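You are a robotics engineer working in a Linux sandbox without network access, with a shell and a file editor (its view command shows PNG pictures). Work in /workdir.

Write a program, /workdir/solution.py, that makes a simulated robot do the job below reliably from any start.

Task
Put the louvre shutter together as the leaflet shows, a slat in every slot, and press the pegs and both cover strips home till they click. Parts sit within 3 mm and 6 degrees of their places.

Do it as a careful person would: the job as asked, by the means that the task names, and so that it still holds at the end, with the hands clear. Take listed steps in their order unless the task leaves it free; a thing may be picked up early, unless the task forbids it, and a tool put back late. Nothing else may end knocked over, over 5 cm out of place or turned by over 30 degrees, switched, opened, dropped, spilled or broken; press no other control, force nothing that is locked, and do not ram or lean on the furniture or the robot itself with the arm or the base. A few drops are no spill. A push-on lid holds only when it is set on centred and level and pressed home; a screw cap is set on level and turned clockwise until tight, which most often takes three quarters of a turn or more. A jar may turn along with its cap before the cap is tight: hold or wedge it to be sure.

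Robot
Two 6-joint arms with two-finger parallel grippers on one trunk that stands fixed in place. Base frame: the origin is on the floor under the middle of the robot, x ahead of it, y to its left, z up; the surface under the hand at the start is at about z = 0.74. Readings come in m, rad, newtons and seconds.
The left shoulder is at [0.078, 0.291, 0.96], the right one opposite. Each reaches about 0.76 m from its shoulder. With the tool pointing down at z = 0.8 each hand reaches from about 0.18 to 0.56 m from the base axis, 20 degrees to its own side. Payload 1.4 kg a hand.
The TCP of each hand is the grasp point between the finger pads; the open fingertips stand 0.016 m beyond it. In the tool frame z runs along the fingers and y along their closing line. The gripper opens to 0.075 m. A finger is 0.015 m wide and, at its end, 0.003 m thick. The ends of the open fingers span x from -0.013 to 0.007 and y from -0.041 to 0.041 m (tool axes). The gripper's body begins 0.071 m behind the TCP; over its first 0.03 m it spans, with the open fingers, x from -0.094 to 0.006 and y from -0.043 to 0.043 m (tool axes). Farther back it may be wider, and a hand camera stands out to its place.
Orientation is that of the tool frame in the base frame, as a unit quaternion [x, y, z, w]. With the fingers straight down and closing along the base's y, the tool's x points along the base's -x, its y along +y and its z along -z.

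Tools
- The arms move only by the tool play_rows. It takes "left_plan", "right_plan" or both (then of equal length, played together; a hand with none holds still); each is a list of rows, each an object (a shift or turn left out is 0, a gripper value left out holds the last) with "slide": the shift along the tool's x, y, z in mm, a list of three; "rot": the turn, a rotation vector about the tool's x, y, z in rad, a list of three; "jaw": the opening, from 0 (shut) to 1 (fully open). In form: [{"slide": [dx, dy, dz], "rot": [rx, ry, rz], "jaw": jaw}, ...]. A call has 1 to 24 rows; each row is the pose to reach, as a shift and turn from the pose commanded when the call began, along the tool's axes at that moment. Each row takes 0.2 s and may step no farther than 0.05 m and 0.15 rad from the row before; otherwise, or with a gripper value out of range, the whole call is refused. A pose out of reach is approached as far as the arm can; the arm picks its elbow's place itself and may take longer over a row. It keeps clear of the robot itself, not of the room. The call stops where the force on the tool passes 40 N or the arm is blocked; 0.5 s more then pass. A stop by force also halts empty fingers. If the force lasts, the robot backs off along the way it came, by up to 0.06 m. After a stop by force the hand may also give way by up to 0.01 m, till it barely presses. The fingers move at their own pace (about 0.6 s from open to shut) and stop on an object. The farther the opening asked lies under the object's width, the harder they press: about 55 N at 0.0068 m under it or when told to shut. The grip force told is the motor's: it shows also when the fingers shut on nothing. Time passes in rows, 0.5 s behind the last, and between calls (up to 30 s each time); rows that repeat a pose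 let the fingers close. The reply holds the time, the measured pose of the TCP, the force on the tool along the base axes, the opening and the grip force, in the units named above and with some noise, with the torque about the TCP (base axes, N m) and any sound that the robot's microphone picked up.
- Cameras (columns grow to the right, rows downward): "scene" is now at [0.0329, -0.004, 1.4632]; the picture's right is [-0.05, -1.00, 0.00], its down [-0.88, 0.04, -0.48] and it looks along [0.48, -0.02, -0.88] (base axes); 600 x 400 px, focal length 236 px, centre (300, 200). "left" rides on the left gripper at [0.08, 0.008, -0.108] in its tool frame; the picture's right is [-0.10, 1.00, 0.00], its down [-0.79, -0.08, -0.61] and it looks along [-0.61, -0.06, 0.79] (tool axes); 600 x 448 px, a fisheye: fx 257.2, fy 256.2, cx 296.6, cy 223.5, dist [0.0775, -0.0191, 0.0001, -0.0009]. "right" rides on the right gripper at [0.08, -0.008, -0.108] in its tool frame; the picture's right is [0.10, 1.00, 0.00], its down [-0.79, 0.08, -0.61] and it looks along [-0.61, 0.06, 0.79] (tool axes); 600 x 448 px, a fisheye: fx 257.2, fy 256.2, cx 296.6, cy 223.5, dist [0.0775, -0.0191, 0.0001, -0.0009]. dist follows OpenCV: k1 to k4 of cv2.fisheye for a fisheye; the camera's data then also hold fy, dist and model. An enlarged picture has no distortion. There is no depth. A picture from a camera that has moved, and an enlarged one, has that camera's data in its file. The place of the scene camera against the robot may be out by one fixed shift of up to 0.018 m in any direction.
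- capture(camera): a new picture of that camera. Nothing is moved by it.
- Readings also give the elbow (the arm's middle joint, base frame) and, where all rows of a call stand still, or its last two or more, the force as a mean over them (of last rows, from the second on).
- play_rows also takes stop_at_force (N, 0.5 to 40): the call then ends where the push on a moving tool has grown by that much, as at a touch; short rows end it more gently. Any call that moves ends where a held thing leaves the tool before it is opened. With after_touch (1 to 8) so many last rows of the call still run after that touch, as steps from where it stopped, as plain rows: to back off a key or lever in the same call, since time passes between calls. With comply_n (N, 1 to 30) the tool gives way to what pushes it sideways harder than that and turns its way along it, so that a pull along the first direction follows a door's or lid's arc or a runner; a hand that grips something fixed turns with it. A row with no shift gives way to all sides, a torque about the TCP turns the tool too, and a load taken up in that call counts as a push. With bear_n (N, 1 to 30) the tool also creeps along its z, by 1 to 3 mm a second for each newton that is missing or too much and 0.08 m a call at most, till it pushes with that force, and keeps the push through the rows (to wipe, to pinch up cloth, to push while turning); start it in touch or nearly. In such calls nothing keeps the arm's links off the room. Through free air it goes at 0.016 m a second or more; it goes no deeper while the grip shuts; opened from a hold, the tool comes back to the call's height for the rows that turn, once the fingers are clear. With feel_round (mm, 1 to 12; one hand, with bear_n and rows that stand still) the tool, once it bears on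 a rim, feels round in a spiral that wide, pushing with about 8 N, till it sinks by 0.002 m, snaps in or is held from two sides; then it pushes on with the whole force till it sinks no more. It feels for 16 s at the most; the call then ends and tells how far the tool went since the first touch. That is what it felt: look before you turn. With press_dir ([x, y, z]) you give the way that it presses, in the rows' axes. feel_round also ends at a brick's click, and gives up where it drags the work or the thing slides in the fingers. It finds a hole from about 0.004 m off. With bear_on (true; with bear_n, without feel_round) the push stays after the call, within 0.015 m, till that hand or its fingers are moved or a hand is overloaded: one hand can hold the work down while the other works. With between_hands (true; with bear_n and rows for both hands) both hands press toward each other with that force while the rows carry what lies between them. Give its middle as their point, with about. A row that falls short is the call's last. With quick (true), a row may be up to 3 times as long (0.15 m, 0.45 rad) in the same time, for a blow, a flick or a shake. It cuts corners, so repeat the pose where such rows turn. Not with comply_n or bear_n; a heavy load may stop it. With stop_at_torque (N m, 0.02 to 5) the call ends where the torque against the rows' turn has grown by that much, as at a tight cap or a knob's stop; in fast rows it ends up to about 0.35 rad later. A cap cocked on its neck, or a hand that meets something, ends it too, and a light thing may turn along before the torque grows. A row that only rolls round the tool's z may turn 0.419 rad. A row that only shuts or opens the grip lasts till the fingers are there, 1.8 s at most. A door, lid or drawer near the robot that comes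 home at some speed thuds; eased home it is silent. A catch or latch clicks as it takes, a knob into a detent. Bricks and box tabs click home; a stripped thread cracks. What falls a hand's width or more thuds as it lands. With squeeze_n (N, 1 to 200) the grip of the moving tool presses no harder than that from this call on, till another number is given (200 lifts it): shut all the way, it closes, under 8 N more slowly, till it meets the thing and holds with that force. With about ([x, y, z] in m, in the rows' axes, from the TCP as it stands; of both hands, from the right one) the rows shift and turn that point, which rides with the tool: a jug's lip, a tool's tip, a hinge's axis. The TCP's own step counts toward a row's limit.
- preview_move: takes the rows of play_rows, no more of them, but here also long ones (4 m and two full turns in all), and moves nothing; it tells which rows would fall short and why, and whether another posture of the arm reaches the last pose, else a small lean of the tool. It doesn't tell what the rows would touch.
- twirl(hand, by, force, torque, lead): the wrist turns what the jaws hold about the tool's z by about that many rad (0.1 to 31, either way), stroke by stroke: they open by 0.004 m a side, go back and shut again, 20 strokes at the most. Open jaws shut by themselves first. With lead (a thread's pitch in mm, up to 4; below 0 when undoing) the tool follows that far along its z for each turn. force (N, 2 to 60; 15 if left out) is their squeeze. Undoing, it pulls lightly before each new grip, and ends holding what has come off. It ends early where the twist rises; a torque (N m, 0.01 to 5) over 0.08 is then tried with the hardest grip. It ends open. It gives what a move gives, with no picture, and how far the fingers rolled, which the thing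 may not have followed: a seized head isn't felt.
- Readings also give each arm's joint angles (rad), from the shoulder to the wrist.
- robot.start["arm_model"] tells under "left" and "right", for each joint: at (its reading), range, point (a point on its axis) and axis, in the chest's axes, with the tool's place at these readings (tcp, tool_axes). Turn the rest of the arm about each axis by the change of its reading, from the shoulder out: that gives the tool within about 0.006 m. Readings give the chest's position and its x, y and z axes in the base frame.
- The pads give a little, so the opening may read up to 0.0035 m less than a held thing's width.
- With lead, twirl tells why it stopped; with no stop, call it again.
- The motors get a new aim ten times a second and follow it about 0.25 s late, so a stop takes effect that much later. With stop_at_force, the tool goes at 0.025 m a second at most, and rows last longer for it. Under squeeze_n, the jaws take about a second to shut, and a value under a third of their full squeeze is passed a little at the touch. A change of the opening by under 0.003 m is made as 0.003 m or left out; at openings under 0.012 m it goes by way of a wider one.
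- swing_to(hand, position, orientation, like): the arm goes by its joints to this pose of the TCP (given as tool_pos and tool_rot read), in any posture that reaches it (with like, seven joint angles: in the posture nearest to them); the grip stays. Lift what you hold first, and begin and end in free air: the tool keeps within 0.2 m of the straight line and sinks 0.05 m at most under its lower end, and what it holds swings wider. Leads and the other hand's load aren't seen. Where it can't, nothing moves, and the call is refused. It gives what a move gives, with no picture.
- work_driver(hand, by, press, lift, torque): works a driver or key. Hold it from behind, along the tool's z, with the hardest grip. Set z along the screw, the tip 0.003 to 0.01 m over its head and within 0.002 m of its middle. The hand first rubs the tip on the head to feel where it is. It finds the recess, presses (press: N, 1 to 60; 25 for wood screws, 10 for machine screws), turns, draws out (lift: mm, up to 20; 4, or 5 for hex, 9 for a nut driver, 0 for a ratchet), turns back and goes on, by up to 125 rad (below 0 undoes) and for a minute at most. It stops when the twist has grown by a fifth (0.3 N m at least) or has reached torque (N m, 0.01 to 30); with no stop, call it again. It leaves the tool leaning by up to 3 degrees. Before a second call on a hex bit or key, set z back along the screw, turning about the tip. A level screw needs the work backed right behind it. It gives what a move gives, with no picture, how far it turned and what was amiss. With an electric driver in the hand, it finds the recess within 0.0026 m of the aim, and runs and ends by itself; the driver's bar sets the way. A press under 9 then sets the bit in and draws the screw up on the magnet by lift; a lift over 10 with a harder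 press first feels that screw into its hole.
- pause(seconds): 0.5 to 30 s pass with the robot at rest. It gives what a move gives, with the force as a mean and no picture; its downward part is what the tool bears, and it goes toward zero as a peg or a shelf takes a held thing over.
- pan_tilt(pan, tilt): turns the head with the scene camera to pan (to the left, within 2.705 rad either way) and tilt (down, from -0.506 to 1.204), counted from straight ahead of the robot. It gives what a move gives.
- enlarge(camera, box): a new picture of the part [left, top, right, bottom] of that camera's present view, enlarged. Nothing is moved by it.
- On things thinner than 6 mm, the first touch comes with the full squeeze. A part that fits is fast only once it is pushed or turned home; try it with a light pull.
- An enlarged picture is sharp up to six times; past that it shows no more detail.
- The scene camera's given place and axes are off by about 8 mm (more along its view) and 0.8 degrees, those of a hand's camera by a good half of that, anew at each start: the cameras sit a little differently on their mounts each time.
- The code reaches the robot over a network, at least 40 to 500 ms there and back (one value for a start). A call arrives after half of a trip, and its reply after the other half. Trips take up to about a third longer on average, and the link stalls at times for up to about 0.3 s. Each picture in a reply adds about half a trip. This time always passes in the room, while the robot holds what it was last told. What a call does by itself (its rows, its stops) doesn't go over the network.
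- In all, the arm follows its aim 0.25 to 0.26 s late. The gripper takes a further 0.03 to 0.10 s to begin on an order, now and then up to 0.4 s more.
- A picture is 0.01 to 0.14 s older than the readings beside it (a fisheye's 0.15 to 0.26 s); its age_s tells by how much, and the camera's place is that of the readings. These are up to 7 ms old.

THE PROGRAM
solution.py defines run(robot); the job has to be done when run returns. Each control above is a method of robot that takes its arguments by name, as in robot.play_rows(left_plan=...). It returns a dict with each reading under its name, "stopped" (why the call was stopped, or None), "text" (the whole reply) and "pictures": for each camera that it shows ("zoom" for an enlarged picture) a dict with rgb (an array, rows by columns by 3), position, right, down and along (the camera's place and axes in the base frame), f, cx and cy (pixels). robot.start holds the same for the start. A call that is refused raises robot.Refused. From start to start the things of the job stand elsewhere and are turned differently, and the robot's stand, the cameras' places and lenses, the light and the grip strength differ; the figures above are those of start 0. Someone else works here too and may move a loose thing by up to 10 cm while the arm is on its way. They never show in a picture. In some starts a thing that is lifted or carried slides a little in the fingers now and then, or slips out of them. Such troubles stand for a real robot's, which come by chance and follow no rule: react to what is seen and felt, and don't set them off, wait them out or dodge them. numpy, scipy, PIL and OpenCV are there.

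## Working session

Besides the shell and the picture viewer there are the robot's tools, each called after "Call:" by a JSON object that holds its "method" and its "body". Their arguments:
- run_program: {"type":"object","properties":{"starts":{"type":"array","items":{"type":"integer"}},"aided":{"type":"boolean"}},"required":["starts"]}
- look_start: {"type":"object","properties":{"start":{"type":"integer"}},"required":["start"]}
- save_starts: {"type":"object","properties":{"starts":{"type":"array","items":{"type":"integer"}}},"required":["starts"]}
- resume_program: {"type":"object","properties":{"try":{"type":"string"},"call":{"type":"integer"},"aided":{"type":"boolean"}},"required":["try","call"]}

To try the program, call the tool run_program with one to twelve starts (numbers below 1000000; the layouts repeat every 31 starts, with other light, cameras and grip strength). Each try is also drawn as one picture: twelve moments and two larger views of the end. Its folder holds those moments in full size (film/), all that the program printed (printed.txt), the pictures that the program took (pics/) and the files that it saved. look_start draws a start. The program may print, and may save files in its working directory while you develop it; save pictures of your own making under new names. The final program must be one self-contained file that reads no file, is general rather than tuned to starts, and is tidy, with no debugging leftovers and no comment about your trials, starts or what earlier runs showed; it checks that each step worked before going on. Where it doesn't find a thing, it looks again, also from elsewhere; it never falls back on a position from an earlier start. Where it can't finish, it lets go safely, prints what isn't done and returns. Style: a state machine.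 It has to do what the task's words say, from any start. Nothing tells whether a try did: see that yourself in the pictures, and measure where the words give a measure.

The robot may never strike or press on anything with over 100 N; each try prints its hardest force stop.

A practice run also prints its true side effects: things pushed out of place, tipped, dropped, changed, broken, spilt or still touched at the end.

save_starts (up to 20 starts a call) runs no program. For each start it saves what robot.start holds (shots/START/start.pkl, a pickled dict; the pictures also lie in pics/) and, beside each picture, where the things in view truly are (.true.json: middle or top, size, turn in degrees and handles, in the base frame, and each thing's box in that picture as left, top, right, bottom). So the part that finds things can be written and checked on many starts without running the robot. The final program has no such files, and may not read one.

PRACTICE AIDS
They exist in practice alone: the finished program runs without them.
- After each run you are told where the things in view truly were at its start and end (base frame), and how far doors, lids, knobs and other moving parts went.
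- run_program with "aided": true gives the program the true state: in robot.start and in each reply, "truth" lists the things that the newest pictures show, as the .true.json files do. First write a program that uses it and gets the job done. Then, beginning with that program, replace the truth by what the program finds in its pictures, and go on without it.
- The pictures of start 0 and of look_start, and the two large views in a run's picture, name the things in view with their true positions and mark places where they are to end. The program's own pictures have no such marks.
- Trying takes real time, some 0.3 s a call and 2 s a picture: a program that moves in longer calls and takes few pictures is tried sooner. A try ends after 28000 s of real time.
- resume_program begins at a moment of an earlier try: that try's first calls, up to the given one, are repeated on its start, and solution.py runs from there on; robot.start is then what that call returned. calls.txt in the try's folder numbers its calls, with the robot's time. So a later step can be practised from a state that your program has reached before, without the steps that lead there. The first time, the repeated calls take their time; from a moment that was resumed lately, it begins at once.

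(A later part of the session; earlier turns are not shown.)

```bash
cd /workdir && cat src/h_plan.py | tail -n +151
```

```text
            moves.append(move)
        return cheapest(moves)

    def going_on(self, hand, layout, site, seat):
        """The move that brings a held part to a seat just as it is held, if there is one."""
        part, target = hand.held, site @ self.kit.planned(seat)
        costs = self.placing(hand, part, target, seat, layout, inv(part.T)[None])[:, 0]
        return cheapest([Move(costs.min(), 'insert', hand, part, None, target @ part.grasps.turns[costs.argmin()], seat)])

    def fingering(self, hand, T, spots, costs, layout, avoid=None, watched=None, yaws=ALL_ROUND):
        """The cost and the pose of shut fingers on the best of some spots (N, 4, 4) of a part at pose T."""
        leans = np.array([0, -0.25, -0.5, -0.65, 0.2])
        local = spots[:, None, None] @ [[turn(z=yaw) @ tip_grasp(0, 0, pitch) for pitch in leans] for yaw in yaws]
        cost = self.rate(hand, T @ local, shift(z=30 * MM) @ T @ local, 0.11, layout,
                         touched=[part for part in layout if part.seat], avoid=avoid)
        cost += costs[:, None, None] + 3 * leans ** 2
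        if watched is not None:
            cost += 0.6 * (1 - hand.would_see(local, watched))
        return cost.min(), local.reshape(-1, 4, 4)[cost.argmin()]

    def bracing(self, hand, seat, layout, bulks):
        """Where a hand can hold the first stile down while the other, with those bulks, fills a seat."""
        xs = np.array([-115, -85, -55, -25, 0, 25, 55, 85, 115]) * MM
        toward = np.sign(seat.local[0, 3])
        xs = xs[xs * toward > -60 * MM]
        avoid = np.vstack([bulk[0] for bulk in bulks]), np.concatenate([bulk[1] for bulk in bulks])
        return self.fingering(hand, layout[seat.host], np.array([shift(x, 5 * MM, 16 * MM) for x in xs]),
                              (6 if toward else 12) * np.abs(xs - 0.05 * toward), layout, avoid, seat.mouths)

    def tamping(self, part, x):
        """The move in which shut fingers press on a part, at some place along it."""
        spot, moves = shift(x, 0, part.shape.half[2]), []
        for hand in self.cell.hands:
            cost, local = self.fingering(hand, part.world(), spot[None], np.zeros(1), self.kit.layout(),
                                         yaws=(0, np.pi) if part.name == 'slat' else ALL_ROUND)
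            moves.append(Move(cost, 'tamp', hand, part, Grasp(None, local, None, SHUT, 0), None, part.seat))
        return cheapest(moves)

    def squaring(self):
        """The move in which a hand takes a stile by one of its pegs, to slide it along."""
        layout, moves = self.kit.layout(), []
        for hand, seat in itertools.product(self.cell.hands, self.kit.peg_seats):
            costs = self.taking(hand, seat.part, layout[seat.part], layout)
            moves.append(Move(costs.min(), 'square', hand, seat.part, seat.part.grasps.pick(costs), None, seat))
        return cheapest(moves)

    def crowding(self, part, target, seat, layout):
        """The loose bars that lie where a bar is to go, or in its way there."""
        poses = [target, target @ seat.outside(seat.depth + 8 * MM)] if seat else [target]
        points = spread(np.array(poses), part.shape.rim())
        return [p for p in self.kit.bars if p in layout and not p.seat
                and box_distance(points, layout[p], p.shape.half).min() < 8 * MM]

    def floor_room(self, points, layout):
        """How far flat things, given as points (N, P, 3), are from all else and from the bench's edge."""
        gap = self.bench.room[cells(points)].min(-1)
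        for part, T in layout.items():
            near = gap > 0
            gap[near] = np.minimum(gap[near], box_distance(points[near], T, part.shape.half).min(-1))
        return gap

    def set_aside(self, part, layout, site, far):
        """The best move of a bar to a free spot from which it can later be brought to its seat."""
        seat = next(seat for seat in self.kit.frame_seats if part in self.kit.suiting(seat) and not seat.part)
        rest = {p: T for p, T in layout.items() if p is not part}
        points = spread(self.buffers, part.shape.rim())
        room = np.min([self.floor_room(points, rest), self.lane_room(points, far),
                       box_distance(points, site @ FRAME_BOX[0], FRAME_BOX[1]).min(-1)], 0)
        spots, room = self.buffers[room > 14 * MM], room[room > 14 * MM]
        if seat is self.kit.frame_seats[-1] and all(rail.seat for rail in self.kit.rails):
            on_rails = [site @ shift(0, y * MM, 32 * MM) for y in (-55, -80, -105)]
            spots, room = np.concatenate([spots, on_rails]), np.r_[room, [14 * MM] * 3]
        there = onward = np.inf
        for hand in self.cell.hands:
            first = self.taking(hand, part, layout[part], layout).min(0)
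            last = self.placing(hand, part, site @ seat.local, seat).min(0)
            there = np.minimum(there, self.spot_costs(hand, part, spots, part.grasps.held, first))
            onward = np.minimum(onward, self.spot_costs(hand, part, spots, part.grasps.taken, last + part.grasps.cost))
        cost, moves = there + np.minimum(onward, 12) + 0.015 / room, []
        for k in np.argsort(cost)[:8]:
            move = self.transfer(part, layout, spots[k]) if np.isfinite(cost[k]) else None
            moves.append(move and dearer(move, min(onward[k], 12) + 0.015 / room[k]))
        return cheapest(moves)

    def spot_costs(self, hand, part, spots, tools, costs):
        """For many spots, the cost of the best of the few cheapest grasps, by reach alone."""
        few = np.argsort(costs + np.abs(part.grasps.roll))[:60]
        poses = spots[:, None, None] @ part.grasps.turns[:, None] @ tools[few]
        return (self.rate(hand, poses, shift(z=30 * MM) @ poses, 0.13) + costs[few]).min((1, 2))

    def delivery(self, layout, site, seat):
        target = site @ self.kit.planned(seat)
        return cheapest([self.transfer(part, layout, target, seat) for part in self.kit.suiting(seat)
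                         if part in layout and not part.seat])

    def is_far(self, bar, T):
        """Whether no hand can take a bar without rolling it far over."""
        easy = np.abs(bar.grasps.roll) < 0.3
        return min((self.taking(hand, bar, T) - bar.grasps.cost)[:, easy].min() for hand in self.cell.hands) > 1.35

    def far_bars(self, layout):
        """The loose bars that are far, with their poses turned so that y points away from the robot."""
        return {bar: layout[bar] @ turn(z=np.pi * (layout[bar][0, 1] < 0)) for bar in self.kit.bars
                if bar in layout and not bar.seat and self.is_far(bar, layout[bar])}

    def lane_room(self, points, far):
        """How far flat things, given as points (N, P, 3), are from the lanes along which far bars are drawn in."""
        return np.min([np.ones(len(points))] + [
            box_distance(points, T @ shift(y=-0.06), bar.shape.half + (0, 0.06, 0)).min(-1) for bar, T in far.items()], 0)

    def raking(self, bar, T, layout, slant):
        """The move in which the back of a finger draws a far bar toward the robot, as far as there is room."""
        stops = np.array([T @ shift(slant * way, -way) for way in np.arange(12) * 10 * MM])
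        room = self.floor_room(spread(stops, bar.shape.rim()), {p: U for p, U in layout.items() if p is not bar})
        room[0], near = 1, next((k for k, U in enumerate(stops) if not self.is_far(bar, U)), len(stops))
        stops = stops[np.minimum.accumulate(room) > 16 * MM][:near + 4]
        ways = np.array(list(itertools.product((0.55, 0.7, 0.85, 1.0, 1.1), (0, -0.2, 0.2), (0, np.pi))))
        local = np.array([shift(0, 18 * MM, 16 * MM) @ turn(x=roll) @ shift(y=4 * MM) @ turn(z=flip) @ DOWN
                          @ turn(y=pitch) for roll, pitch, flip in ways])
        moves = []
        for hand in self.cell.hands:
            costs = 2 * ways[:, 0] + 3 * ways[:, 1] ** 2 + np.maximum.accumulate([
                self.rate(hand, U @ local, shift(z=30 * MM) @ U @ local, 0.1, {**layout, bar: U}, touched=[bar])
                for U in stops])
            for k in range(3, len(stops)):
                grasp = Grasp(None, inv(layout[bar]) @ T @ local[costs[k].argmin()], None, SHUT, 0)
                moves.append(Move(costs[k].min() + 0.4 * (near + 3 - k) + abs(slant), 'rake', hand, bar, grasp,
                                  stops[k] @ inv(T) @ layout[bar]))
        return cheapest(moves)

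    def step_forward(self, layout, site, seat):
        """Far bars are drawn in as soon as may be, as the frame could come to lie in their way."""
        rakes = [self.raking(bar, T, layout, slant) for bar, T in self.far_bars(layout).items()
                 for slant in (0, -0.25, 0.25)]
        return cheapest(rakes) or self.delivery(layout, site, seat)

    def bar_move(self, layout, site, seat):
        """The move that fills a seat of the frame, or else one that clears the way or brings a bar nearer."""
        move = self.step_forward(layout, site, seat)
        if move and (move.cost < 6 or not move.seat):
            return move
        loose, far = [part for part in self.kit.bars if part in layout and not part.seat], self.far_bars(layout)
        wanted = [part for part in loose if part in self.kit.suiting(seat)]
        crowd = self.crowding(self.kit.suiting(seat)[0], site @ seat.local, seat, layout)
        rims = {part: apply(layout[part], part.shape.rim()) for part in loose if part not in wanted + list(far)}
        in_lanes = [part for part, rim in rims.items() if self.lane_room(rim[None], far) < 10 * MM]
        inside = [part for part, rim in rims.items()
                  if box_distance(rim, site @ FRAME_BOX[0], FRAME_BOX[1]).min() < 10 * MM]
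        groups = [wanted] if move else [[p for p in crowd if [p] != wanted], wanted, in_lanes or inside, loose]
        for group, progress in zip(groups, (not move, False, True, False)):
            options = []
            for option in filter(None, (self.set_aside(part, layout, site, far) for part in group)):
                after = self.step_forward({**layout, option.part: option.target}, site, seat)
                if (after and (not move or option.cost + 1 < move.cost)) or progress:
                    options.append(option)
            if options:
                return cheapest(options)
        return move

    def drawing(self, layout, slats):
        """Slides the rack nearer if the last of its slats is out of reach, and back once that is needless."""
        T = layout[self.kit.rack]
        way = -T[:3, 1] * np.sign(T[0, 1])

        def reach(distance):
            return min(self.taking(hand, slats[-1], shift(*distance * way) @ layout[slats[-1]]).min()
                       for hand in self.cell.hands)

        if reach(0) > 1.65:
            distance = next((d for d in np.arange(25, 200, 10) * MM if reach(d - 10 * MM) < 1.1), 0)
        else:
            distance = -self.kit.drawn * (self.kit.drawn > 25 * MM and reach(-self.kit.drawn) < 1.3)
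        moves = []
        for hand, slat in itertools.product(self.cell.hands, slats if distance else ()):
            target = shift(*distance * way) @ layout[slat]
            costs = self.taking(hand, slat, layout[slat], layout) + self.taking(hand, slat, target)
            moves.append(Move(costs.min(), 'draw', hand, slat, slat.grasps.pick(costs), target))
        return cheapest(moves)

    def slat_move(self, layout, site, seat):
        """The slats are taken from the rack's far end, so that the near ones are left to slide it by."""
        slats = sorted(self.kit.carried_by(self.kit.rack), key=lambda slat: layout[slat][0, 3])
        moves = (self.transfer(slat, layout, site @ seat.local, seat) for slat in reversed(slats))
        return slats and self.drawing(layout, slats) or next(filter(None, moves), None)

    def next_move(self, layout, site, seat):
        choose = {'stile': self.bar_move, 'rail': self.bar_move, 'slat': self.slat_move}.get(seat.name, self.delivery)
        return choose(layout, site, seat)

    def rehearse(self, layout, site):
        """The cost of building the shutter at a site."""
        layout, cost = dict(layout), 0.0
        seats = [seat for seat in self.kit.seats if seat not in self.kit.slat_seats[1:-1]]
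        for _ in range(len(seats) + 8):
            choose = self.bar_move if seats and seats[0] in self.kit.frame_seats else self.delivery
            move = seats and choose(layout, site, seats[0])
            if not move:
                break
            layout[move.part], cost = move.target, cost + move.cost + 0.5
            if move.seat:
                seats.pop(0).fill(move.part)
        for seat in self.kit.seats:
            if seat.part:
                seat.vacate()
        return cost + (UNFINISHED + 5 * len(seats) if seats else 0)

    def site_costs(self, sites, layout):
        """By reach alone, the cost of the outermost seats of each kind at many sites."""
        total = np.zeros(len(sites))
        for number in (16, 8, 18, 17, 4, 5, 6, 7, 0, 1, 2, 3):
            seat, fine = self.kit.seats[number], np.isfinite(total)
            part, cost = self.kit.suiting(seat)[0], np.full(fine.sum(), np.inf)
            for hand in self.cell.hands:
                first = part.grasps.cost
                if part not in self.kit.bars:
                    first = np.min([self.taking(hand, p, layout[p]).min(0) for p in self.kit.suiting(seat)], 0)
                few = np.isfinite(first) & ((part.grasps.roll == 0) | (part not in self.kit.bars))
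                if few.any():
                    last = self.placing(hand, part, sites[fine] @ self.kit.planned(seat), seat,
                                        held=part.grasps.held[few])
                    cost = np.minimum(cost, (last + first[few]).min((1, 2)))
            total[fine] += cost
        return total

    def best_site(self, layout, step):
        """The cost and the pose of the first stile at which the whole shutter is easiest to build."""
        sites = lattice(np.arange(self.bench.front + 0.09, 0.6, step), np.arange(-0.3, 0.2, step),
                        np.arange(0, 2 * np.pi, 11 * step)) @ shift(y=STILE_Y)
        area = np.array([(x, y, 0) for x in np.linspace(-155, 155, 12) for y in np.linspace(-200, 18, 9)]) * MM
        room = self.floor_room(spread(sites, area), {p: T for p, T in layout.items() if p not in self.kit.bars})
        sites, room = sites[room > 10 * MM], room[room > 10 * MM]
        cost, tried = self.site_costs(sites, layout) + 0.03 / room, [(np.inf, None)]
        while np.isfinite(cost).any() and (len(tried) < 6 or (len(tried) < 10 and min(tried)[0] > UNFINISHED)):
            k = cost.argmin()
            tried.append((cost[k] + self.rehearse(layout, sites[k]), k))
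            print('site', np.round((sites[k] @ shift(y=-STILE_Y))[:2, 3], 3), round(np.degrees(yaw_of(sites[k]))), round(room[k], 3), round(cost[k], 1), round(tried[-1][0], 1))  #dbg
            cost[norm((sites - sites[k]).reshape(-1, 16) * np.tile((0.1, 0.1, 0, 1), 4)) < 3 * step] = np.inf
        return min(tried)[0], sites[min(tried)[1]]

    def choose_site(self):
        """The site, if there is one, and on a crowded bench the move that makes room by shifting the peg holder."""
        layout, holder = self.kit.layout(), self.kit.holder
        plans = [(*self.best_site(layout, 16 * MM), None)]
        stock = [holder] + self.kit.carried_by(holder)
        rest = {p: T for p, T in layout.items() if p not in stock}
        for way in np.array([(0, 0), (0, -35), (-25, -25), (-35, 0)])[:1 if holder.origin else None] * MM:
            moved = {p: shift(*way) @ layout[p] for p in stock}
            move = self.transfer(holder, {**rest, holder: layout[holder]}, moved[holder]) if way.any() else None
            free = move and self.floor_room(apply(moved[holder], holder.shape.rim())[None], rest) > 8 * MM
            if min(plan[0] for plan in plans) > 0.7 * UNFINISHED and (free or not way.any()):
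                cost, site = self.best_site({**rest, **moved}, 10 * MM)
                plans.append((cost + 8 * way.any(), site, move))
        cost, site, move = min(plans, key=lambda plan: plan[0])
        print('SITE', [round(plan[0]) for plan in plans])  #dbg
        return (site, move) if cost < UNFINISHED or (np.isfinite(cost) and self.margin < 0) else None
```

```bash
cd /workdir && cat src/i_work.py | head -260
```

```text
# ---------------------------------------------------------------- the hands' skills

HOVER = 0.07
PRESS = (10, 16, 21, 25, 29)
STUCK = {'peg': 11 * MM, 'slat': 30 * MM, 'strip': 4.5 * MM}  # standing out farther, a part has missed its way
SLID, SWUNG = np.array([2.5, 0, 1, 0, 25, 0]) * MM, np.array([4, 0, 3, 0, 150, 0]) * MM


class Worker:
    """Takes, carries and presses parts, looking with the hand's camera before each fine move."""

    def __init__(self, cell, planner):
        self.cell, self.kit, self.planner = cell, cell.kit, planner

    def travel(self, hand, goal, jaw=None):
        hand.go(self.planner.route(hand, goal), jaw=jaw, hold=2)

    def hover(self, hand, T, jaw=None):
        self.travel(hand, raised(hand.arm.joints_for(T), HOVER), jaw)

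    def park(self, hand):
        if np.abs(hand.arm.q - hand.rest).max() > 0.1:
            self.travel(hand, hand.rest)

    def withdraw(self, hand):
        """Takes a hand out of close quarters by the way it came."""
        way_out, hand.way_out = hand.way_out, None
        if way_out:
            hand.relax()
            hand.line(*way_out, learn=0, hold=2)

    def look(self, hand, parts, around=None):
        """Tells for each part whether the hand's camera sees it where it is believed to be."""
        view = self.cell.hand_view(hand, around)
        SEEN.clear()  #dbg
        seen = {part: self.cell.see(view, part) for part in parts}
        print(NCALL[0], hand.name[0], 'look', *SEEN)  #dbg
        return seen

    def confirm(self, hand, part):
        """Makes sure that a part is where it is believed to be; if that is unclear, its neighbours vouch for it."""
        seen = self.look(hand, self.neighbours(part))
        if seen[part] is False or True not in seen.values():
            self.kit.lose(part)
            raise Setback(f'the {part.name} is not where it was expected')

    def check_frame(self, seen):
        verdicts = [verdict for part, verdict in seen.items() if part.seat and part.bulky]
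        if verdicts.count(True) <= verdicts.count(False):
            raise Setback('the frame is not where it was')

    def check_grip(self, hand):
        if not hand.holds():
            raise Setback(f'the {hand.held.name} is not in the fingers')

    def find_held(self, hand, view, landmarks=()):
        """Looks at a part that may have slid in the fingers; if that does not explain the picture, it has swung."""
        part = hand.held
        self.check_grip(hand)
        hand.doubt_grip(SLID)
        SEEN.clear()  #dbg
        fit = self.cell.fit(view, part)
        if fit.score < 0.75:
            self.cell.fit_wider(view, fit, lambda: hand.doubt_grip(SWUNG))
        seen = {body: self.cell.see(view, body) for body in [part, *landmarks]}
        print(NCALL[0], hand.name[0], 'look held' if view.camera is hand.camera else 'look SCENE', *SEEN)  #dbg
        return seen

    def calibrate(self, hand):
        """Finds the errors of an arm and its camera from a first look at the bars."""
        self.cell.find_fingers(hand)
        bars = [bar for bar in self.kit.bars if bar.known()]
        for y in (0.1, 0.2, 0.0):
            self.travel(hand, hand.arm.joints_for(tool_down(0, (0.42, y * hand.side, 0.88))))
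            view = self.cell.hand_view(hand)
            fits = sorted((self.cell.fit(view, bar) for bar in bars), key=lambda fit: -fit.score * fit.count ** 0.5)
            SEEN.clear()  #dbg
            seen = [self.cell.see(view, fit.body, 0.6) for fit in fits if fit.count > 30]
            print(NCALL[0], 'calibrate', *SEEN)  #dbg
            hand.calibrated = seen.count(True) > 1
            if hand.calibrated:
                return
        raise Setback(f'the {hand.name} camera does not find the bars')

    def neighbours(self, part):
        """The part and those next to it, to steady the belief before the part itself is looked at."""
        if part.seat:
            return [bar for bar in self.landmarks(part.seat) if bar is not part] + [part]
        mates = [p for p in self.kit.carried_by(part.parent) if part.parent and p is not part]
        mates.sort(key=lambda p: norm((p.world() - part.world())[:3, 3]))
        return [part.parent] * (part.parent is self.kit.holder) + [part] + mates[:2]

    def landmarks(self, seat):
        """What shows where a seat is."""
        return sorted((part for part in self.kit.bars if part.seat), key=lambda part: part is not seat.host)

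    @staticmethod
    def surroundings(part, margin):
        """Points round a peg, for an enlarged picture; larger parts need none."""
        if part.name == 'peg':
            return apply(part.world(), block(part.shape.half + margin * np.array([1, 1, 0.3])))
        return None

    def grasp(self, move):
        hand, part, grasp = move.hand, move.part, move.grasp

        def goal(out):
            return part.world() @ grasp.taken @ shift(z=-out)

        clear = (31 if part.bulky else 17) * MM
        self.hover(hand, goal(clear), grasp.opening)
        self.confirm(hand, part)
        for _ in range(3):
            hand.line(goal(clear + 7 * MM), goal(clear), hold=2)
            if self.look(hand, [part], self.surroundings(part, 22 * MM))[part] is False:
                self.confirm(hand, part)
            hand.way_out = [goal(clear)]
            hand.line(goal(clear - 2 * MM), goal(0), pace=6 * MM, learn=0)
            miss = twist(goal(0), hand.tool())
            say(hand, 'at grasp', mm(miss))  #dbg
            if norm(miss[:3]) < 5 * MM:
                break
            part.doubt(on_plane(2 * MM, 0.01))
        else:
            raise Setback(f'the fingers do not get round the {part.name}')
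        hand.grip(SHUT)
        part.origin = part.parent, part.T @ grasp.turn
        part.put(hand.arm, inv(grasp.held @ from_twist(miss * (1, 0, 1, 0, 1, 0))), np.zeros(6))
        hand.held, hand.way_out = part, None
        hand.doubt_grip(np.array([1.2, 0.3, 0.8 + 10 * abs(grasp.roll), 8, 15, 5]) * MM)

    def fetch(self, move):
        hand, part = move.hand, move.part
        self.grasp(move)
        if not part.seat:
            hand.line(shift(z=26 * MM) @ hand.tool(), pace=7 * MM)
        self.check_grip(hand)
        if part.name == 'strip':
            self.look(hand, [part])

    def release(self, hand, parent, T, sigma):
        """Lets the held part go, believing it at a pose, and draws the fingers back."""
        part, opening = hand.held, hand.span() + (7 if hand.held.name == 'slat' else 12) * MM
        hand.relax()
        part.place(parent, T, sigma)
        hand.held = hand.way_out = None
        hand.grip(opening)
        hand.line(hand.tool() @ shift(z=-(36 if part.bulky else 20) * MM), learn=0, hold=2)

    def lay(self, hand, target):
        """Lays the held part down on the bench."""
        part = hand.held

        def goal(up):
            return shift(z=up) @ target @ inv(part.T)

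        self.hover(hand, goal(20 * MM))
        self.find_held(hand, self.cell.hand_view(hand))
        hand.line(goal(15 * MM), goal(6 * MM))
        hand.line(goal(0), pace=4 * MM, force=-(1.5 + part.weight) * EZ, learn=0)
        say(hand, 'laid', mm(twist(goal(0), hand.tool())))  #dbg
        moved = part.world() @ inv(target)
        T = flat(*part.world()[:2, 3], target[2, 3], yaw_of(moved)) @ pose(target[:3, :3])
        self.release(hand, None, T, np.zeros(6))
        part.shoved(SHOVED)
        self.confirm(hand, part)

    def draw(self, move):
        """Slides the rack along by one of its slats."""
        hand, slat, rack = move.hand, move.part, self.kit.rack
        way, lift = (move.target - slat.world())[:3, 3], shift(z=3 * MM)
        self.grasp(move)
        start = hand.tool()
        try:
            self.check_grip(hand)
            hand.line(lift @ start, shift(*way) @ lift @ start, pace=8 * MM, force=1.5 * unit(way), learn=0, hold=2)
        finally:
            moved = unit(way) * (unit(way) @ (hand.tool() - start)[:3, 3])
            say(hand, 'drawn', mm(way), mm((hand.tool() - start)[:3, 3]))  #dbg
            self.kit.drawn -= moved[0]
            rack.place(None, shift(*moved) @ rack.world(), SHOVED)
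            self.release(hand, rack, rack.world() @ slat.origin[1], Kit.IN_RACK)
        if True not in self.look(hand, self.neighbours(slat)).values():
            raise Setback('the slat rack is not where it was drawn')

    def square(self, move):
        """Slides a stile along by one of its pegs, pushing ever harder till it lies level with the other."""
        hand, seat, first = move.hand, move.seat, self.kit.stiles[0]
        self.grasp(move)
        self.check_grip(hand)
        start, way = hand.tool(), first.world()[:3, 0] * self.kit.racking() * (1 if seat.host is first else -1)
        for force in np.arange(0, 5, 0.3):
            if (hand.tool() - start)[:3, 3] @ unit(way) < norm(way) - 0.5 * MM:
                hand.push(shift(*way) @ start, force * unit(way))
                say(hand, 'squaring', round(force, 1), mm(way), mm((hand.tool() - start)[:3, 3]))  #dbg
        self.release(hand, seat.host, self.kit.seat_pose(seat) @ seat.turn, Kit.IN_HOLDER)
        self.kit.shove(1.5)
        self.look(hand, self.landmarks(seat))

    def rake(self, move):
        """Draws a bar nearer with the back of a finger that lies on its far edge."""
        hand, bar = move.hand, move.part
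        way = (move.target - bar.world())[:3, 3]

        def goal(up):
            return shift(z=up) @ bar.world() @ move.grasp.taken

        self.hover(hand, goal(20 * MM), SHUT)
        self.confirm(hand, bar)
        hand.line(goal(22 * MM), goal(12 * MM))
        hand.way_out = [goal(25 * MM)]
        hand.line(goal(0), pace=4 * MM, force=-2.5 * EZ, learn=0)
        say(hand, 'on the edge', mm((hand.tool() - goal(0))[:3, 3]))  #dbg
        hand.line(shift(*way) @ goal(0), pace=6 * MM, force=(1 + bar.weight) * unit(way) - 2.5 * EZ, learn=0)
        say(hand, 'raked', mm(way), mm((hand.tool() - goal(0))[:3, 3]))  #dbg
        moved = unit(way) * (unit(way) @ (hand.tool() - goal(0))[:3, 3])
        bar.place(None, shift(*moved) @ bar.world(), on_plane(8 * MM, 0.08))
        hand.way_out = [shift(z=25 * MM) @ hand.tool()]
        self.withdraw(hand)
        self.confirm(hand, bar)

    def touch(self, hand, part, local, landmarks):
        """Sets the shut fingers on a part."""
        def goal(out):
            return part.world() @ local @ shift(z=-out)

        self.hover(hand, goal(12 * MM), SHUT)
        self.check_frame(self.look(hand, landmarks))
        hand.line(goal(14 * MM), goal(6 * MM))
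        hand.way_out = [goal(22 * MM)]
        hand.line(goal(4 * MM), goal(-3 * MM), pace=4 * MM, learn=0)

    def brace(self, hand, seat, bulks):
        """Holds the first stile down with a hand's fingertips, if the other arm leaves room for it."""
        cost, local = self.planner.bracing(hand, seat, self.kit.layout(self.cell.other(hand).held), bulks)
        print('brace', round(cost, 1), mm(local[:3, 3]))  #dbg
        if np.isfinite(cost):
            self.touch(hand, seat.host, local, self.landmarks(seat))
            hand.push(hand.tool(), -22 * EZ)
            say(hand, 'braced', mm(twist(seat.host.world() @ local, hand.tool())))  #dbg
            seat.host.doubt(on_plane(1.5 * MM, 0.008))
        return bool(np.isfinite(cost))

    def tamp(self, move, forces):
        """Presses on a part with the fingertips, ever harder till it snaps or is home; tells how far it stands out.

        Only light pushes tell that, as the fingertips give under hard ones.
        """
        hand, seat, part, local, snaps = move.hand, move.seat, move.part, move.grasp.taken, self.cell.snaps
        self.touch(hand, part, local, self.landmarks(seat) + [part])
        home, way = self.kit.seat_pose(seat) @ seat.turn @ local, seat.direction()
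        proud = np.inf

        def miss():
            return apply(hand.tool(), FINGERTIP * EZ) - apply(home, FINGERTIP * EZ)

        for force in forces:
            hand.push(shift(*(3 * MM + miss() @ way) * way) @ home, force * way)
```

```bash
cd /workdir && cat src/i_work.py | tail -n +261
```

```text
            say(hand, 'tamped', force, mm(-miss() @ way), mm(twist(home, hand.tool())))  #dbg
            proud = min(proud, -miss() @ way) if force < 26 else proud
            if (self.cell.snaps > snaps or norm(np.cross(miss(), way)) > 9 * MM
                    or (force > 15 and proud > STUCK[seat.name]) or (seat.name == 'slat' and proud < MM)):
                break
        seat.snaps += self.cell.snaps - snaps
        self.withdraw(hand)
        self.settle(seat, 0 if seat.snaps else proud)
        self.kit.shove(0.6)
        self.look(hand, self.landmarks(seat) + [part])
        print('   to go', mm(self.kit.to_go(seat, part)))  #dbg
        return proud

    def settle(self, seat, proud):
        """Believes a part in its seat, about that far out."""
        sigma = np.abs(seat.outside(2 * MM + max(proud, 0) / 2)[:3, 3]) + 0.6 * MM
        T = self.kit.seat_pose(seat) @ seat.outside(max(proud, 0)) @ seat.turn
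        seat.part.place(seat.host, T, np.r_[sigma, 0.005, 0.005, 0.012])


Knack = collections.namedtuple('Knack', 'bite light firm short rock')
KNACKS = {'rail': Knack(6 * MM, 4, 6, 0.0, (0, 0.025, 0.012)),
          'stile': Knack(6 * MM, 5, 7, 0.0, (0.025, 0, 0.004)),
          'peg': Knack(6 * MM, 0, 4, 4 * MM, (0, 0, 0)),
          'slat': Knack(10 * MM, 0, 3, 0.7 * MM, (0, 0, 0)),
          'strip': Knack(5.5 * MM, 4, 5, 3 * MM, (0.02, 0, 0.008))}


class Fitting:
    """Brings the part that a hand holds into a seat.

    Its knack tells how deep it is once it has surely entered, the pushes (N) for entering and for
    going on, how far short of home the fingers may leave it, and how to rock it when it sticks.
    """
    PROBES = np.array([0, 0, 0, 1.8, -1.8, 3.5, -3.5]) * MM

    def __init__(self, worker, move):
        self.worker, self.kit, self.cell = worker, worker.kit, worker.cell
        self.hand, self.seat, self.part = move.hand, move.seat, move.part
        self.knack, self.eyes = KNACKS[self.part.name], [self.hand]
        self.bias, self.drift = np.zeros((2, 3))
        self.level = self.part in self.kit.bars
        self.bearing = (1 + self.part.weight) * self.level
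        ends = self.part.grasps.turns
        off = inv(self.kit.seat_pose(self.seat)) @ (self.part.world() if self.part.seat else move.target)
        self.seat.turn = ends[(ends * off).sum((1, 2)).argmax()]

    def run(self):
        if self.part.seat:
            self.brace()
            self.send_home()
            return self.let_go()
        self.arrive()
        self.brace()
        for attempt, probe in enumerate(self.PROBES):
            self.line_up(probe)
            if self.enter() and self.send_home():
                return self.let_go()
            self.back_off(second_opinion=attempt > 0)
        raise Setback(f'the {self.part.name} does not enter its seat')

    def goal(self, out, rock=0):
        """The tool's pose with the part that far out; a slight lean is let be, as mending it stirs up friction."""
        part, seat = self.part, self.seat
        T = shift(*self.bias) @ self.kit.seat_pose(seat, bool(part.seat)) @ seat.outside(out) @ seat.turn
        most = np.array([0.012, 0.01, min(0.25 * MM / part.shape.half[0], 0.012)]) * (0.4 if part.seat else 1)
        lean, foot = np.clip(twist(T, part.world())[3:], -most, most), shift(z=-part.shape.half[2])
        return T @ foot @ turn(*lean + rock * np.array(self.knack.rock)) @ inv(foot) @ inv(part.T)

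    def to_go(self):
        return self.kit.to_go(self.seat, self.part)

    def landmarks(self):
        return [bar for bar in self.worker.landmarks(self.seat) if bar is not self.part]

    def look(self):
        for eye in self.eyes:
            self.worker.look(eye, [self.part] + self.landmarks(), self.worker.surroundings(self.part, 35 * MM))

    def viewpoint(self, T):
        """The tool pose nearest to T, across the stiles, where the held part's near end shows before the bench."""
        hand, part, across = self.hand, self.part, self.seat.host.world()[:3, 1]
        box = block(part.shape.half)
        end = apply(part.T, box[box[:, 0] * part.T[0, 0] > 0])
        wood = [(p.shape, U) for p, U in self.kit.layout(part).items() if {'slat'} != {p.name, part.name} <= PALE]
        for aside in sorted(np.arange(-60, 61, 5) * MM, key=abs):
            U = shift(*aside * across) @ T
            eye = apply(U, hand.mount[:3, 3])
            rays = unit(apply(U, end) - eye)
            if (leeway(hand.arm.rough_joints(U)) > 0.1
                    and all(np.isinf(first_hit(eye, rays, shape, W, 6 * MM)).all() for shape, W in wood)):
                return U
        return T

    def arrive(self, second_opinion=False):
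        """Looks at the part and its seat from a little above it, on request with the scene camera as well."""
        hand, seat, worker = self.hand, self.seat, self.worker
        q = raised(hand.arm.joints_for(shift(z=25 * MM * self.level) @ self.goal(seat.depth + 8 * MM)), HOVER)
        if self.part.name in ('slat', 'strip'):
            q = hand.arm.joints_for(self.viewpoint(hand.arm.pose_at(q)))
        worker.travel(hand, q)
        worker.check_frame(worker.find_held(hand, self.cell.hand_view(hand), self.landmarks()))
        if second_opinion:
            view = self.cell.scene_view(apply(self.part.world(), block(self.part.shape.half + 30 * MM)))
            worker.find_held(hand, view, self.landmarks())

    def brace(self):
        hand, other = self.hand, self.cell.other(self.hand)
        if self.level:
            bulks = [hand.bulk(T) for T in (None, self.goal(self.seat.depth), self.goal(0))]
            self.eyes += [other] * self.worker.brace(other, self.seat, bulks)
            if not self.part.seat:
                hand.line(shift(z=8 * MM) @ self.goal(self.seat.depth + 11 * MM))

    def line_up(self, probe):
        """Brings the part before the mouth; a slat comes in a little low, where its slot's floor guides it."""
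        hand, way, slat = self.hand, self.seat.direction(), self.part.name == 'slat'
        ready, low = self.seat.depth + (6 if slat else 4) * MM, unit(np.cross(np.cross(EZ, way), way)) * slat
        self.bias = probe * unit(np.cross(hand.tool()[:3, 1], way)) * (not self.level) + 0.6 * MM * low - self.drift
        for _ in range(3):
            hand.line(self.goal(ready + 7 * MM), self.goal(ready), pace=7 * MM, learn=0.5 * (not self.level), hold=2)
            self.look()
            say(hand, 'ready', mm(twist(self.goal(ready), hand.tool())))  #dbg
            miss = (hand.tool() - self.goal(ready))[:3, 3] * (1, 1, not self.level)
            if norm(np.cross(miss, way)) < (1.6 if slat else 1.3) * MM:
                break
        hand.way_out = [self.goal(ready), shift(z=25 * MM) @ self.goal(ready)]

    def slide(self, until, most, stuck=False):
        """Slides the part on; where it sticks, rocks it and pushes harder, up to a limit.

        Bars slide on the bench, which brings them to the height of their mates.
        """
        hand, way = self.hand, self.seat.direction()
        stiffness, force, stride = 1 / (hand.give(way) ** 2 @ STIFFNESS), 0.3 * self.bearing, 15 * MM
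        for _ in range(14):
            before = self.to_go()
            if before < until + MM:
                return True
            aim, rocked = max(before - stride, until - MM), stuck or not any(self.knack.rock)
            rocks = (1, -1, 1, -1, 0) if stuck and any(self.knack.rock) else (0,)
            hand.line(self.goal(before - MM), *(self.goal(aim, rock) for rock in rocks),
                      force=force * way - self.bearing * EZ, pace=4 * MM, learn=0)
            after = self.to_go()
            say(hand, 'slide', round(force, 1), len(rocks), mm(after), mm(twist(self.goal(after), hand.tool())))  #dbg
            stuck = before - after < max(0.4 * (before - aim), 0.7 * MM)
            if stuck and rocked and force >= most:
                break
            force = np.clip(force + max(0.6 * stiffness * (after - aim), 1.2 * stuck), 0, most)
            stride = MM if stuck else np.clip(2 * (before - after), 3 * MM, 15 * MM if force < most or not most else 4 * MM)
        return self.to_go() < until + MM

    def enter(self):
        inside = self.seat.depth - self.knack.bite
        if not self.slide(max(inside - 2 * MM, 3 * MM), self.knack.light) or self.level:
            self.kit.shove()
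            self.look()
        if self.to_go() < inside:
            self.seat.fill(self.part)
        return self.to_go() < inside

    def back_off(self, second_opinion):
        """A peg or strip that has missed stays where it came down, which tells how to aim the next time."""
        self.worker.check_grip(self.hand)
        if self.seat.name in ('peg', 'strip'):
            miss = (self.part.world() - self.kit.seat_pose(self.seat))[:3, 3] * (1, 1, 0)
            self.drift = np.clip(self.drift + 0.6 * miss, -2 * MM, 2 * MM)
            print('   miss', mm(miss))  #dbg
        if self.part.seat:
            self.seat.vacate()
        self.hand.line(self.goal(self.seat.depth + 8 * MM), pace=6 * MM, learn=0)
        self.kit.shove(0.5)
        if self.level or (self.part.name == 'peg' and not second_opinion):
            self.hand.doubt_grip(SLID / 2)
        else:
            self.arrive(second_opinion)

    def send_home(self):
        """Pushes the part as far as the fingers can take it; beside a rail they cannot follow a slat."""
        hand, seat, way, snaps = self.hand, self.seat, self.seat.direction(), self.cell.snaps
        short = 21 * MM if seat is self.kit.slat_seats[-1] else self.knack.short
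        self.bias = self.bias / 3
        self.slide(short, self.knack.firm)
        if self.level:
            self.square_up()
        for force in PRESS[:4] if seat.name == 'peg' else ():
            if self.cell.snaps == snaps and (force < 20 or self.to_go() < STUCK['peg']):
                hand.push(self.goal(max(self.to_go() - 3 * MM, 0)), force * way)
                say(hand, 'pressed', force, mm(self.to_go()), mm(twist(self.goal(0), hand.tool())))  #dbg
        seat.snaps += self.cell.snaps - snaps
        return seat.name != 'slat' or self.to_go() < short + 10 * MM

    def square_up(self):
        """The first stile gives way a little under the push, so the joint is looked at and mended."""
        for _ in range(4):
            self.hand.line(self.goal(self.to_go()), force=-self.bearing * EZ, pace=4 * MM, learn=0, hold=2)
            self.kit.shove()
            self.look()
            say(self.hand, 'square', mm(self.to_go()), mm(self.kit.skew(self.seat, self.part)))  #dbg
            if self.to_go() < MM and self.kit.skew(self.seat, self.part) < 0.005:
                return
            self.slide(-0.5 * MM, self.knack.firm, stuck=True)

    def let_go(self):
        hand, seat, part, worker = self.hand, self.seat, self.part, self.worker
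        left = self.to_go()
        if len(self.eyes) > 1:
            hand.relax()
            worker.withdraw(self.eyes[1])
        worker.release(hand, seat.host, part.world(), SHOVED)
        worker.settle(seat, left)
        self.kit.shove(0.6)
        seen = [worker.look(eye, self.landmarks() + [part])[part] for eye in self.eyes]
        print('   seated', part.name, mm(left), mm(twist(seat.host.world() @ seat.local @ seat.turn, part.world())))  #dbg
        if False in seen and True not in seen and not seat.snaps:
            self.kit.lose(part)
            raise Setback(f'the {part.name} is not seen in its seat')
```

```bash
cd /workdir && cat dev/mock.py dev/t13.py dev/sum.py dev/lib.py; cat dev/seat.sh; nproc; free -g | head -2
```

```text
exec(open('/workdir/dev/lib.py').read())
VERB='-v' in sys.argv
def say(h,*tag):
    if VERB: print(NCALL[0],h.name[0],*tag)
def mm(v): return np.round(np.asarray(v)*1e3,1)
import builtins
def print(*a,**k):
    if VERB or not any(w in str(a) for w in ('look','site','seated','to go','calibrate')): builtins.print(*a,**k)
class Fake:
    class Refused(Exception): pass
    def __init__(s,c): s.c=c; s.T={h.name:forward(h.side,h.aim) for h in c.hands}; s.w={h.name:h.width for h in c.hands}; s.t=0; s.near=1
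    def reply(s):
        r=dict(text='',stopped=None,time=s.t)
        for h in s.c.hands:
            q=inverse(h.side,s.T[h.name]); r[h.name+'_joint angles']=np.insert(q,2,0); r[h.name+'_tool_pos']=s.T[h.name][:3,3]; r[h.name+'_grip_width']=s.w[h.name]; r[h.name+'_force']=np.zeros(3)
        return r
    def play_rows(s,**a):
        NCALL[0]+=1
        for h in s.c.hands:
            rows=a.get(h.name+'_plan')
            if rows:
                assert len(rows)<=24; o=s.T[h.name]; s.t+=.2*len(rows)+.8
                for r in rows:
                    T=o@from_twist(np.r_[np.array(r['slide'])*MM,r['rot']]); d=twist(s.T[h.name],T); assert norm(d[:3])<.05 and norm(d[3:])<.15,d
                    s.T[h.name]=T; q=inverse(h.side,T)
                    if leeway(q)<0: print('LIMIT',h.name,q)
                    if 'jaw' in r:
                        s.w[h.name]=r['jaw']*OPENING
                        if r['jaw']==0 and GRASPING: s.w[h.name]=2*J.move.part.shape.half[1]
        return s.reply()
    def pause(s,**a): return s.reply()
    def pan_tilt(s,**a): return s.reply()
Cell.hand_view=lambda s,h,p=None:types.SimpleNamespace(camera=h.camera)
Cell.see=lambda s,v,b,least=0:True
Cell.scene_view=lambda s,p=None:types.SimpleNamespace(camera=None)
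Cell.fit=lambda s,v,b:types.SimpleNamespace(score=1.0,count=100)
GRASPING=[]
_grasp=Worker.grasp
def grasp(s,m):
    _grip=Hand.grip
    def grip(h,o):
        GRASPING.append(1); r=_grip(h,o); GRASPING.clear(); return r
    Hand.grip=grip
    try: _grasp(s,m)
    finally: Hand.grip=_grip
Worker.grasp=grasp
_tamp=Worker.tamp
def tamp(s,seat,*a):
    r=_tamp(s,seat,*a); seat.snaps+=1; return r
Worker.tamp=tamp
Hand.FRICTION=np.zeros(6)
Hand.FLEX=Hand.BACKLASH=np.zeros(6)
_drive=Hand.drive
def drive(s,goals,force=0*EZ,**how):
    give=s.give(force); give*=s.MOST_YIELD/max(np.abs(give).max(),s.MOST_YIELD); q=goals[-1]+give
    if leeway(q)<0: print('PUSH LIMIT',s.name,force.round(1),q)
    return _drive(s,goals,-s.weight()*EZ,**how)
Hand.drive=drive
for s in [int(a) for a in sys.argv[1:] if a.isdigit()]:
    c0=pickle.load(open(f'/tmp/surv{s}.pkl','rb')); st=pickle.load(open(f'/workdir/shots/{s}/start.pkl','rb'))
    J=Job(types.SimpleNamespace(start=st)); c=J.cell
    for a,b in zip(J.kit.parts,c0.kit.parts): a.T,a.found=b.T,b.found
    for h in c.hands: h.aim=h.motors=h.rest.copy(); h.arm.read(h.rest.copy()); h.calibrated=True
    c.robot=Fake(c); J.planner=Planner(c,c0.bench); J.worker=Worker(c,J.planner); print('== start',s)
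    state=J.prepare
    try:
        while state:
            state=state()
            if state==J.begin and J.move: m=J.move; print(f'seat {J.kit.seats.index(J.seat or J.kit.seats[0])} t={c.robot.t:.0f} n={NCALL[0]}',m.skill,m.hand.name,m.part.name,bool(m.seat),round(m.cost,1))
    except Setback as e: print('SETBACK',e)
exec(open('/workdir/dev/lib.py').read())
def picture_of(c,P,site,layout):
    im=np.zeros(GRID.shape[:2]+(3,),np.uint8); b=c.bench
    im[b.room>0]=(60,100,60); im[b.to_low==0]=(120,120,120); im[b.to_tall==0]=(200,60,60)
    for p,T in layout.items(): cv2.fillConvexPoly(im,outline(apply(T,block(p.shape.half))),(230,200,120) if p.grasps else (110,70,40))
    for p,T in layout.items():
        if p.grasps: cv2.fillConvexPoly(im,outline(apply(T,block(p.shape.half))),(230,200,120))
    if site is not None:
        for s in c.kit.frame_seats: cv2.polylines(im,[outline(apply(site@s.local,block(c.kit.suiting(s)[0].shape.half)))],True,(0,255,255) if s.depth else (255,0,255))
    return np.ascontiguousarray(im.transpose(1,0,2)[::-1,::-1])[60:]
def fresh(s):
    c0=pickle.load(open(f'/tmp/surv{s}.pkl','rb')); st=pickle.load(open(f'/workdir/shots/{s}/start.pkl','rb'))
    J=Job(types.SimpleNamespace(start=st)); c=J.cell
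    for a,b in zip(J.kit.parts,c0.kit.parts): a.T,a.found=b.T,b.found
    for h in c.hands: h.aim=h.motors=h.rest.copy(); h.arm.read(h.rest.copy()); h.calibrated=True
    c.bench=c0.bench; J.planner=Planner(c,c0.bench); J.worker=Worker(c,J.planner); return J
if __name__=='__main__':
  for s in map(int,sys.argv[1:]):
    J=fresh(s); c,P,K=J.cell,J.planner,J.kit; t=time.time(); lay=K.layout(); print('== start',s,'front %.3f left %.3f'%(c.bench.front,c.bench.left_edge))
    try:
        site,m=P.choose_site()
        if m: print('NUDGE',(m.target-m.part.world())[:2,3]); m.part.place(None,m.target,np.zeros(6))
    except Setback as e: print('ERR',repr(e)); site=None
    cv2.imwrite(f'/tmp/site{s}.png',picture_of(c,P,site,lay)[...,::-1]); o=[]
    if site is not None:
        seats=list(K.seats)
        for _ in range(34):
            m=P.next_move(K.layout(),site,seats[0])
            if not m: o.append('FAIL:'+seats.pop(0).name)
            else:
                d=(m.target-m.part.world())[:3,3]
                o.append(f"{m.hand.name[0].upper()}{m.part.name[:2]}{'' if m.seat else '*'+m.skill+'(%d)'%(norm(d)*1e3*np.sign(d[0]))}:{m.cost:.1f}")
                if m.skill=='draw': K.rack.T=shift(*d)@K.rack.T; K.drawn-=d[0]
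                else: m.part.place(None,m.target,np.zeros(6))
                if m.seat: seats.pop(0).fill(m.part)
            if not seats: break
    print(' '.join(o),f'{time.time()-t:.0f}s',flush=True)
import sys,re,glob
for d in sorted(glob.glob(f'/workdir/runs/{sys.argv[1]}_*'),key=lambda s:int(s.split('start')[1])):
    print('##',d.split('/')[-1]); cur=None; out=[]
    for l in open(d+'/out.txt'):
        m=re.match(r'=== (\d+) t=([\d.]+) wall=\S+ seat (\d+) (\w)\w+ (\w+) (\S+)',l)
        if m: out.append(f'{m[1]}:s{m[3]}{m[4]}'+('' if m[6] in('insert','lay') else f'({m[6]})'))
        elif ' ready ' in l: out[-1]+='.'
        elif 'SOUND' in l: out[-1]+='*' if 'snap' in l else '~'
        elif 'to go' in l: out[-1]+='T'
        elif l.startswith('Setback'): out.append('!['+l[9:].strip().replace('the ','')+']')
        elif l.startswith(('DROP','SKIPPED','Traceback','END','RESCUE')) or 'SHORT' in l: out.append('<'+l.strip()[:70]+'>')
        elif 'STOP' in l: out.append('<STOP '+l.split('hand):')[-1][:28]+'>')
    print(' '.join(out))
import glob,pickle,sys,time,json
for _f in sorted(glob.glob('/workdir/src/*.py')): exec(compile(open(_f).read(),_f,'exec'))
SEEN=[]; NCALL=[0]
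np.set_printoptions(precision=4,suppress=True,linewidth=170)
def save(ims,cols=1,fn='/tmp/a.png'):
    w=max(i.shape[1] for i in ims); rows=[]
    for k in range(0,len(ims),cols):
        h=max(i.shape[0] for i in ims[k:k+cols]); r=np.zeros((h,w*cols,3),np.uint8)
        for j,i in enumerate(ims[k:k+cols]): r[:i.shape[0],j*w:j*w+i.shape[1]]=np.clip(i,0,255) if i.ndim==3 else np.clip(i,0,255)[...,None]
        rows.append(r)
    cv2.imwrite(fn,np.vstack(rows)[...,::-1])
def log_of(s): return pickle.load(open(f'/workdir/runs/{"011" if s<10 else "012"}_start{s}/log.pkl','rb'))
def draw_fit(im,f,sc=1,col=(0,255,0)):
    if len(f.edges)<1: return im
    px,n,J=f.project(f.offset); w,s=f.measure(px,n,3)
    for u,a,b in zip(px,w,s): cv2.circle(im,tuple(np.round((u+.5)*sc-.5).astype(int).tolist()),1 if sc>1 else 0,col if b>0 and abs(a)<1 else (255,0,0),-1)
    return im
def rectify(v,T,ax,lim,res,at=0):
    a=np.arange(lim[0],lim[1],res); b=np.arange(lim[2],lim[3],res)[::-1]
    X=np.full((len(b),len(a),3),float(at)); X[...,ax[0]]=a[None]; X[...,ax[1]]=b[:,None]
    u=v.project(apply(T,X)); im=cv2.remap(v.rgb,u[...,0].astype(np.float32),u[...,1].astype(np.float32),cv2.INTER_CUBIC)
    return np.clip(im,0,255).astype(np.uint8),a,b
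def grid(im,a,b,step=.005):
    im=im.copy()
    for x in np.arange(np.ceil(a.min()/step),a.max()/step):
        i=int(np.argmin(abs(a-x*step))); im[::4,i]=(0,255,255) if x%2==0 else (0,120,255)
        if x%2==0: cv2.putText(im,f'{x*step*1000:.0f}',(i+1,10),0,.35,(255,255,255))
    for y in np.arange(np.ceil(b.min()/step),b.max()/step):
        i=int(np.argmin(abs(b-y*step))); im[i,::4]=(0,255,255) if y%2==0 else (0,120,255)
        if y%2==0: cv2.putText(im,f'{y*step*1000:.0f}',(1,i-1),0,.35,(255,255,255))
    return im
import types
def load_state(fn):
    m=types.ModuleType('<run_path>'); m.__dict__.update(globals()); sys.modules['<run_path>']=m
    return pickle.load(open(fn,'rb'))[0]
def log_at(run):
    import os
    if os.path.exists(f'/workdir/runs/{run}/log.pkl'): return {l['n']:l for l in pickle.load(open(f'/workdir/runs/{run}/log.pkl','rb'))}
    f=open(f'/workdir/runs/{run}/logs.pkl','rb'); o={}
    while True:
        try: l=pickle.load(f); o[l['n']]=l
        except EOFError: return o
COLS=[(255,0,0),(0,160,0),(0,0,255),(220,140,0),(160,0,200),(0,170,170),(0,0,0)]
def scatter(series,xl,yl,title='',size=300,line=False):
    im=np.full((size,size,3),255,np.uint8)
    def P(x,y): return int((x-xl[0])/(xl[1]-xl[0])*size),int(size-(y-yl[0])/(yl[1]-yl[0])*size)
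    cv2.line(im,P(xl[0],0),P(xl[1],0),(200,200,200)); cv2.line(im,P(0,yl[0]),P(0,yl[1]),(200,200,200)); cv2.rectangle(im,(0,0),(size-1,size-1),(0,0,0))
    for c,(x,y) in zip(itertools.cycle(COLS),series):
        for a,b in zip(x,y):
            if np.isfinite(a+b): cv2.circle(im,P(a,b),2,c,-1)
    cv2.putText(im,f'{title} x{xl} y{yl}',(3,12),0,.38,(0,0,0)); return im
#!/bin/bash
# seat.sh run n  : the log from call n to the next seat
awk -v n="=== $2 " 'index($0,n)==1{p=1;print;next} /^===/{p=0} p' /workdir/runs/$1/out.txt | sed -e 's/ [a-z]*:0.00\/0\/0.0//g' -e 's/  */ /g' -e 's/\[ /[/g' -e 's/ \]/]/g' | cut -c1-150
2
               total        used        free      shared  buff/cache   available
Mem:               3           0           3           0           0           3
```

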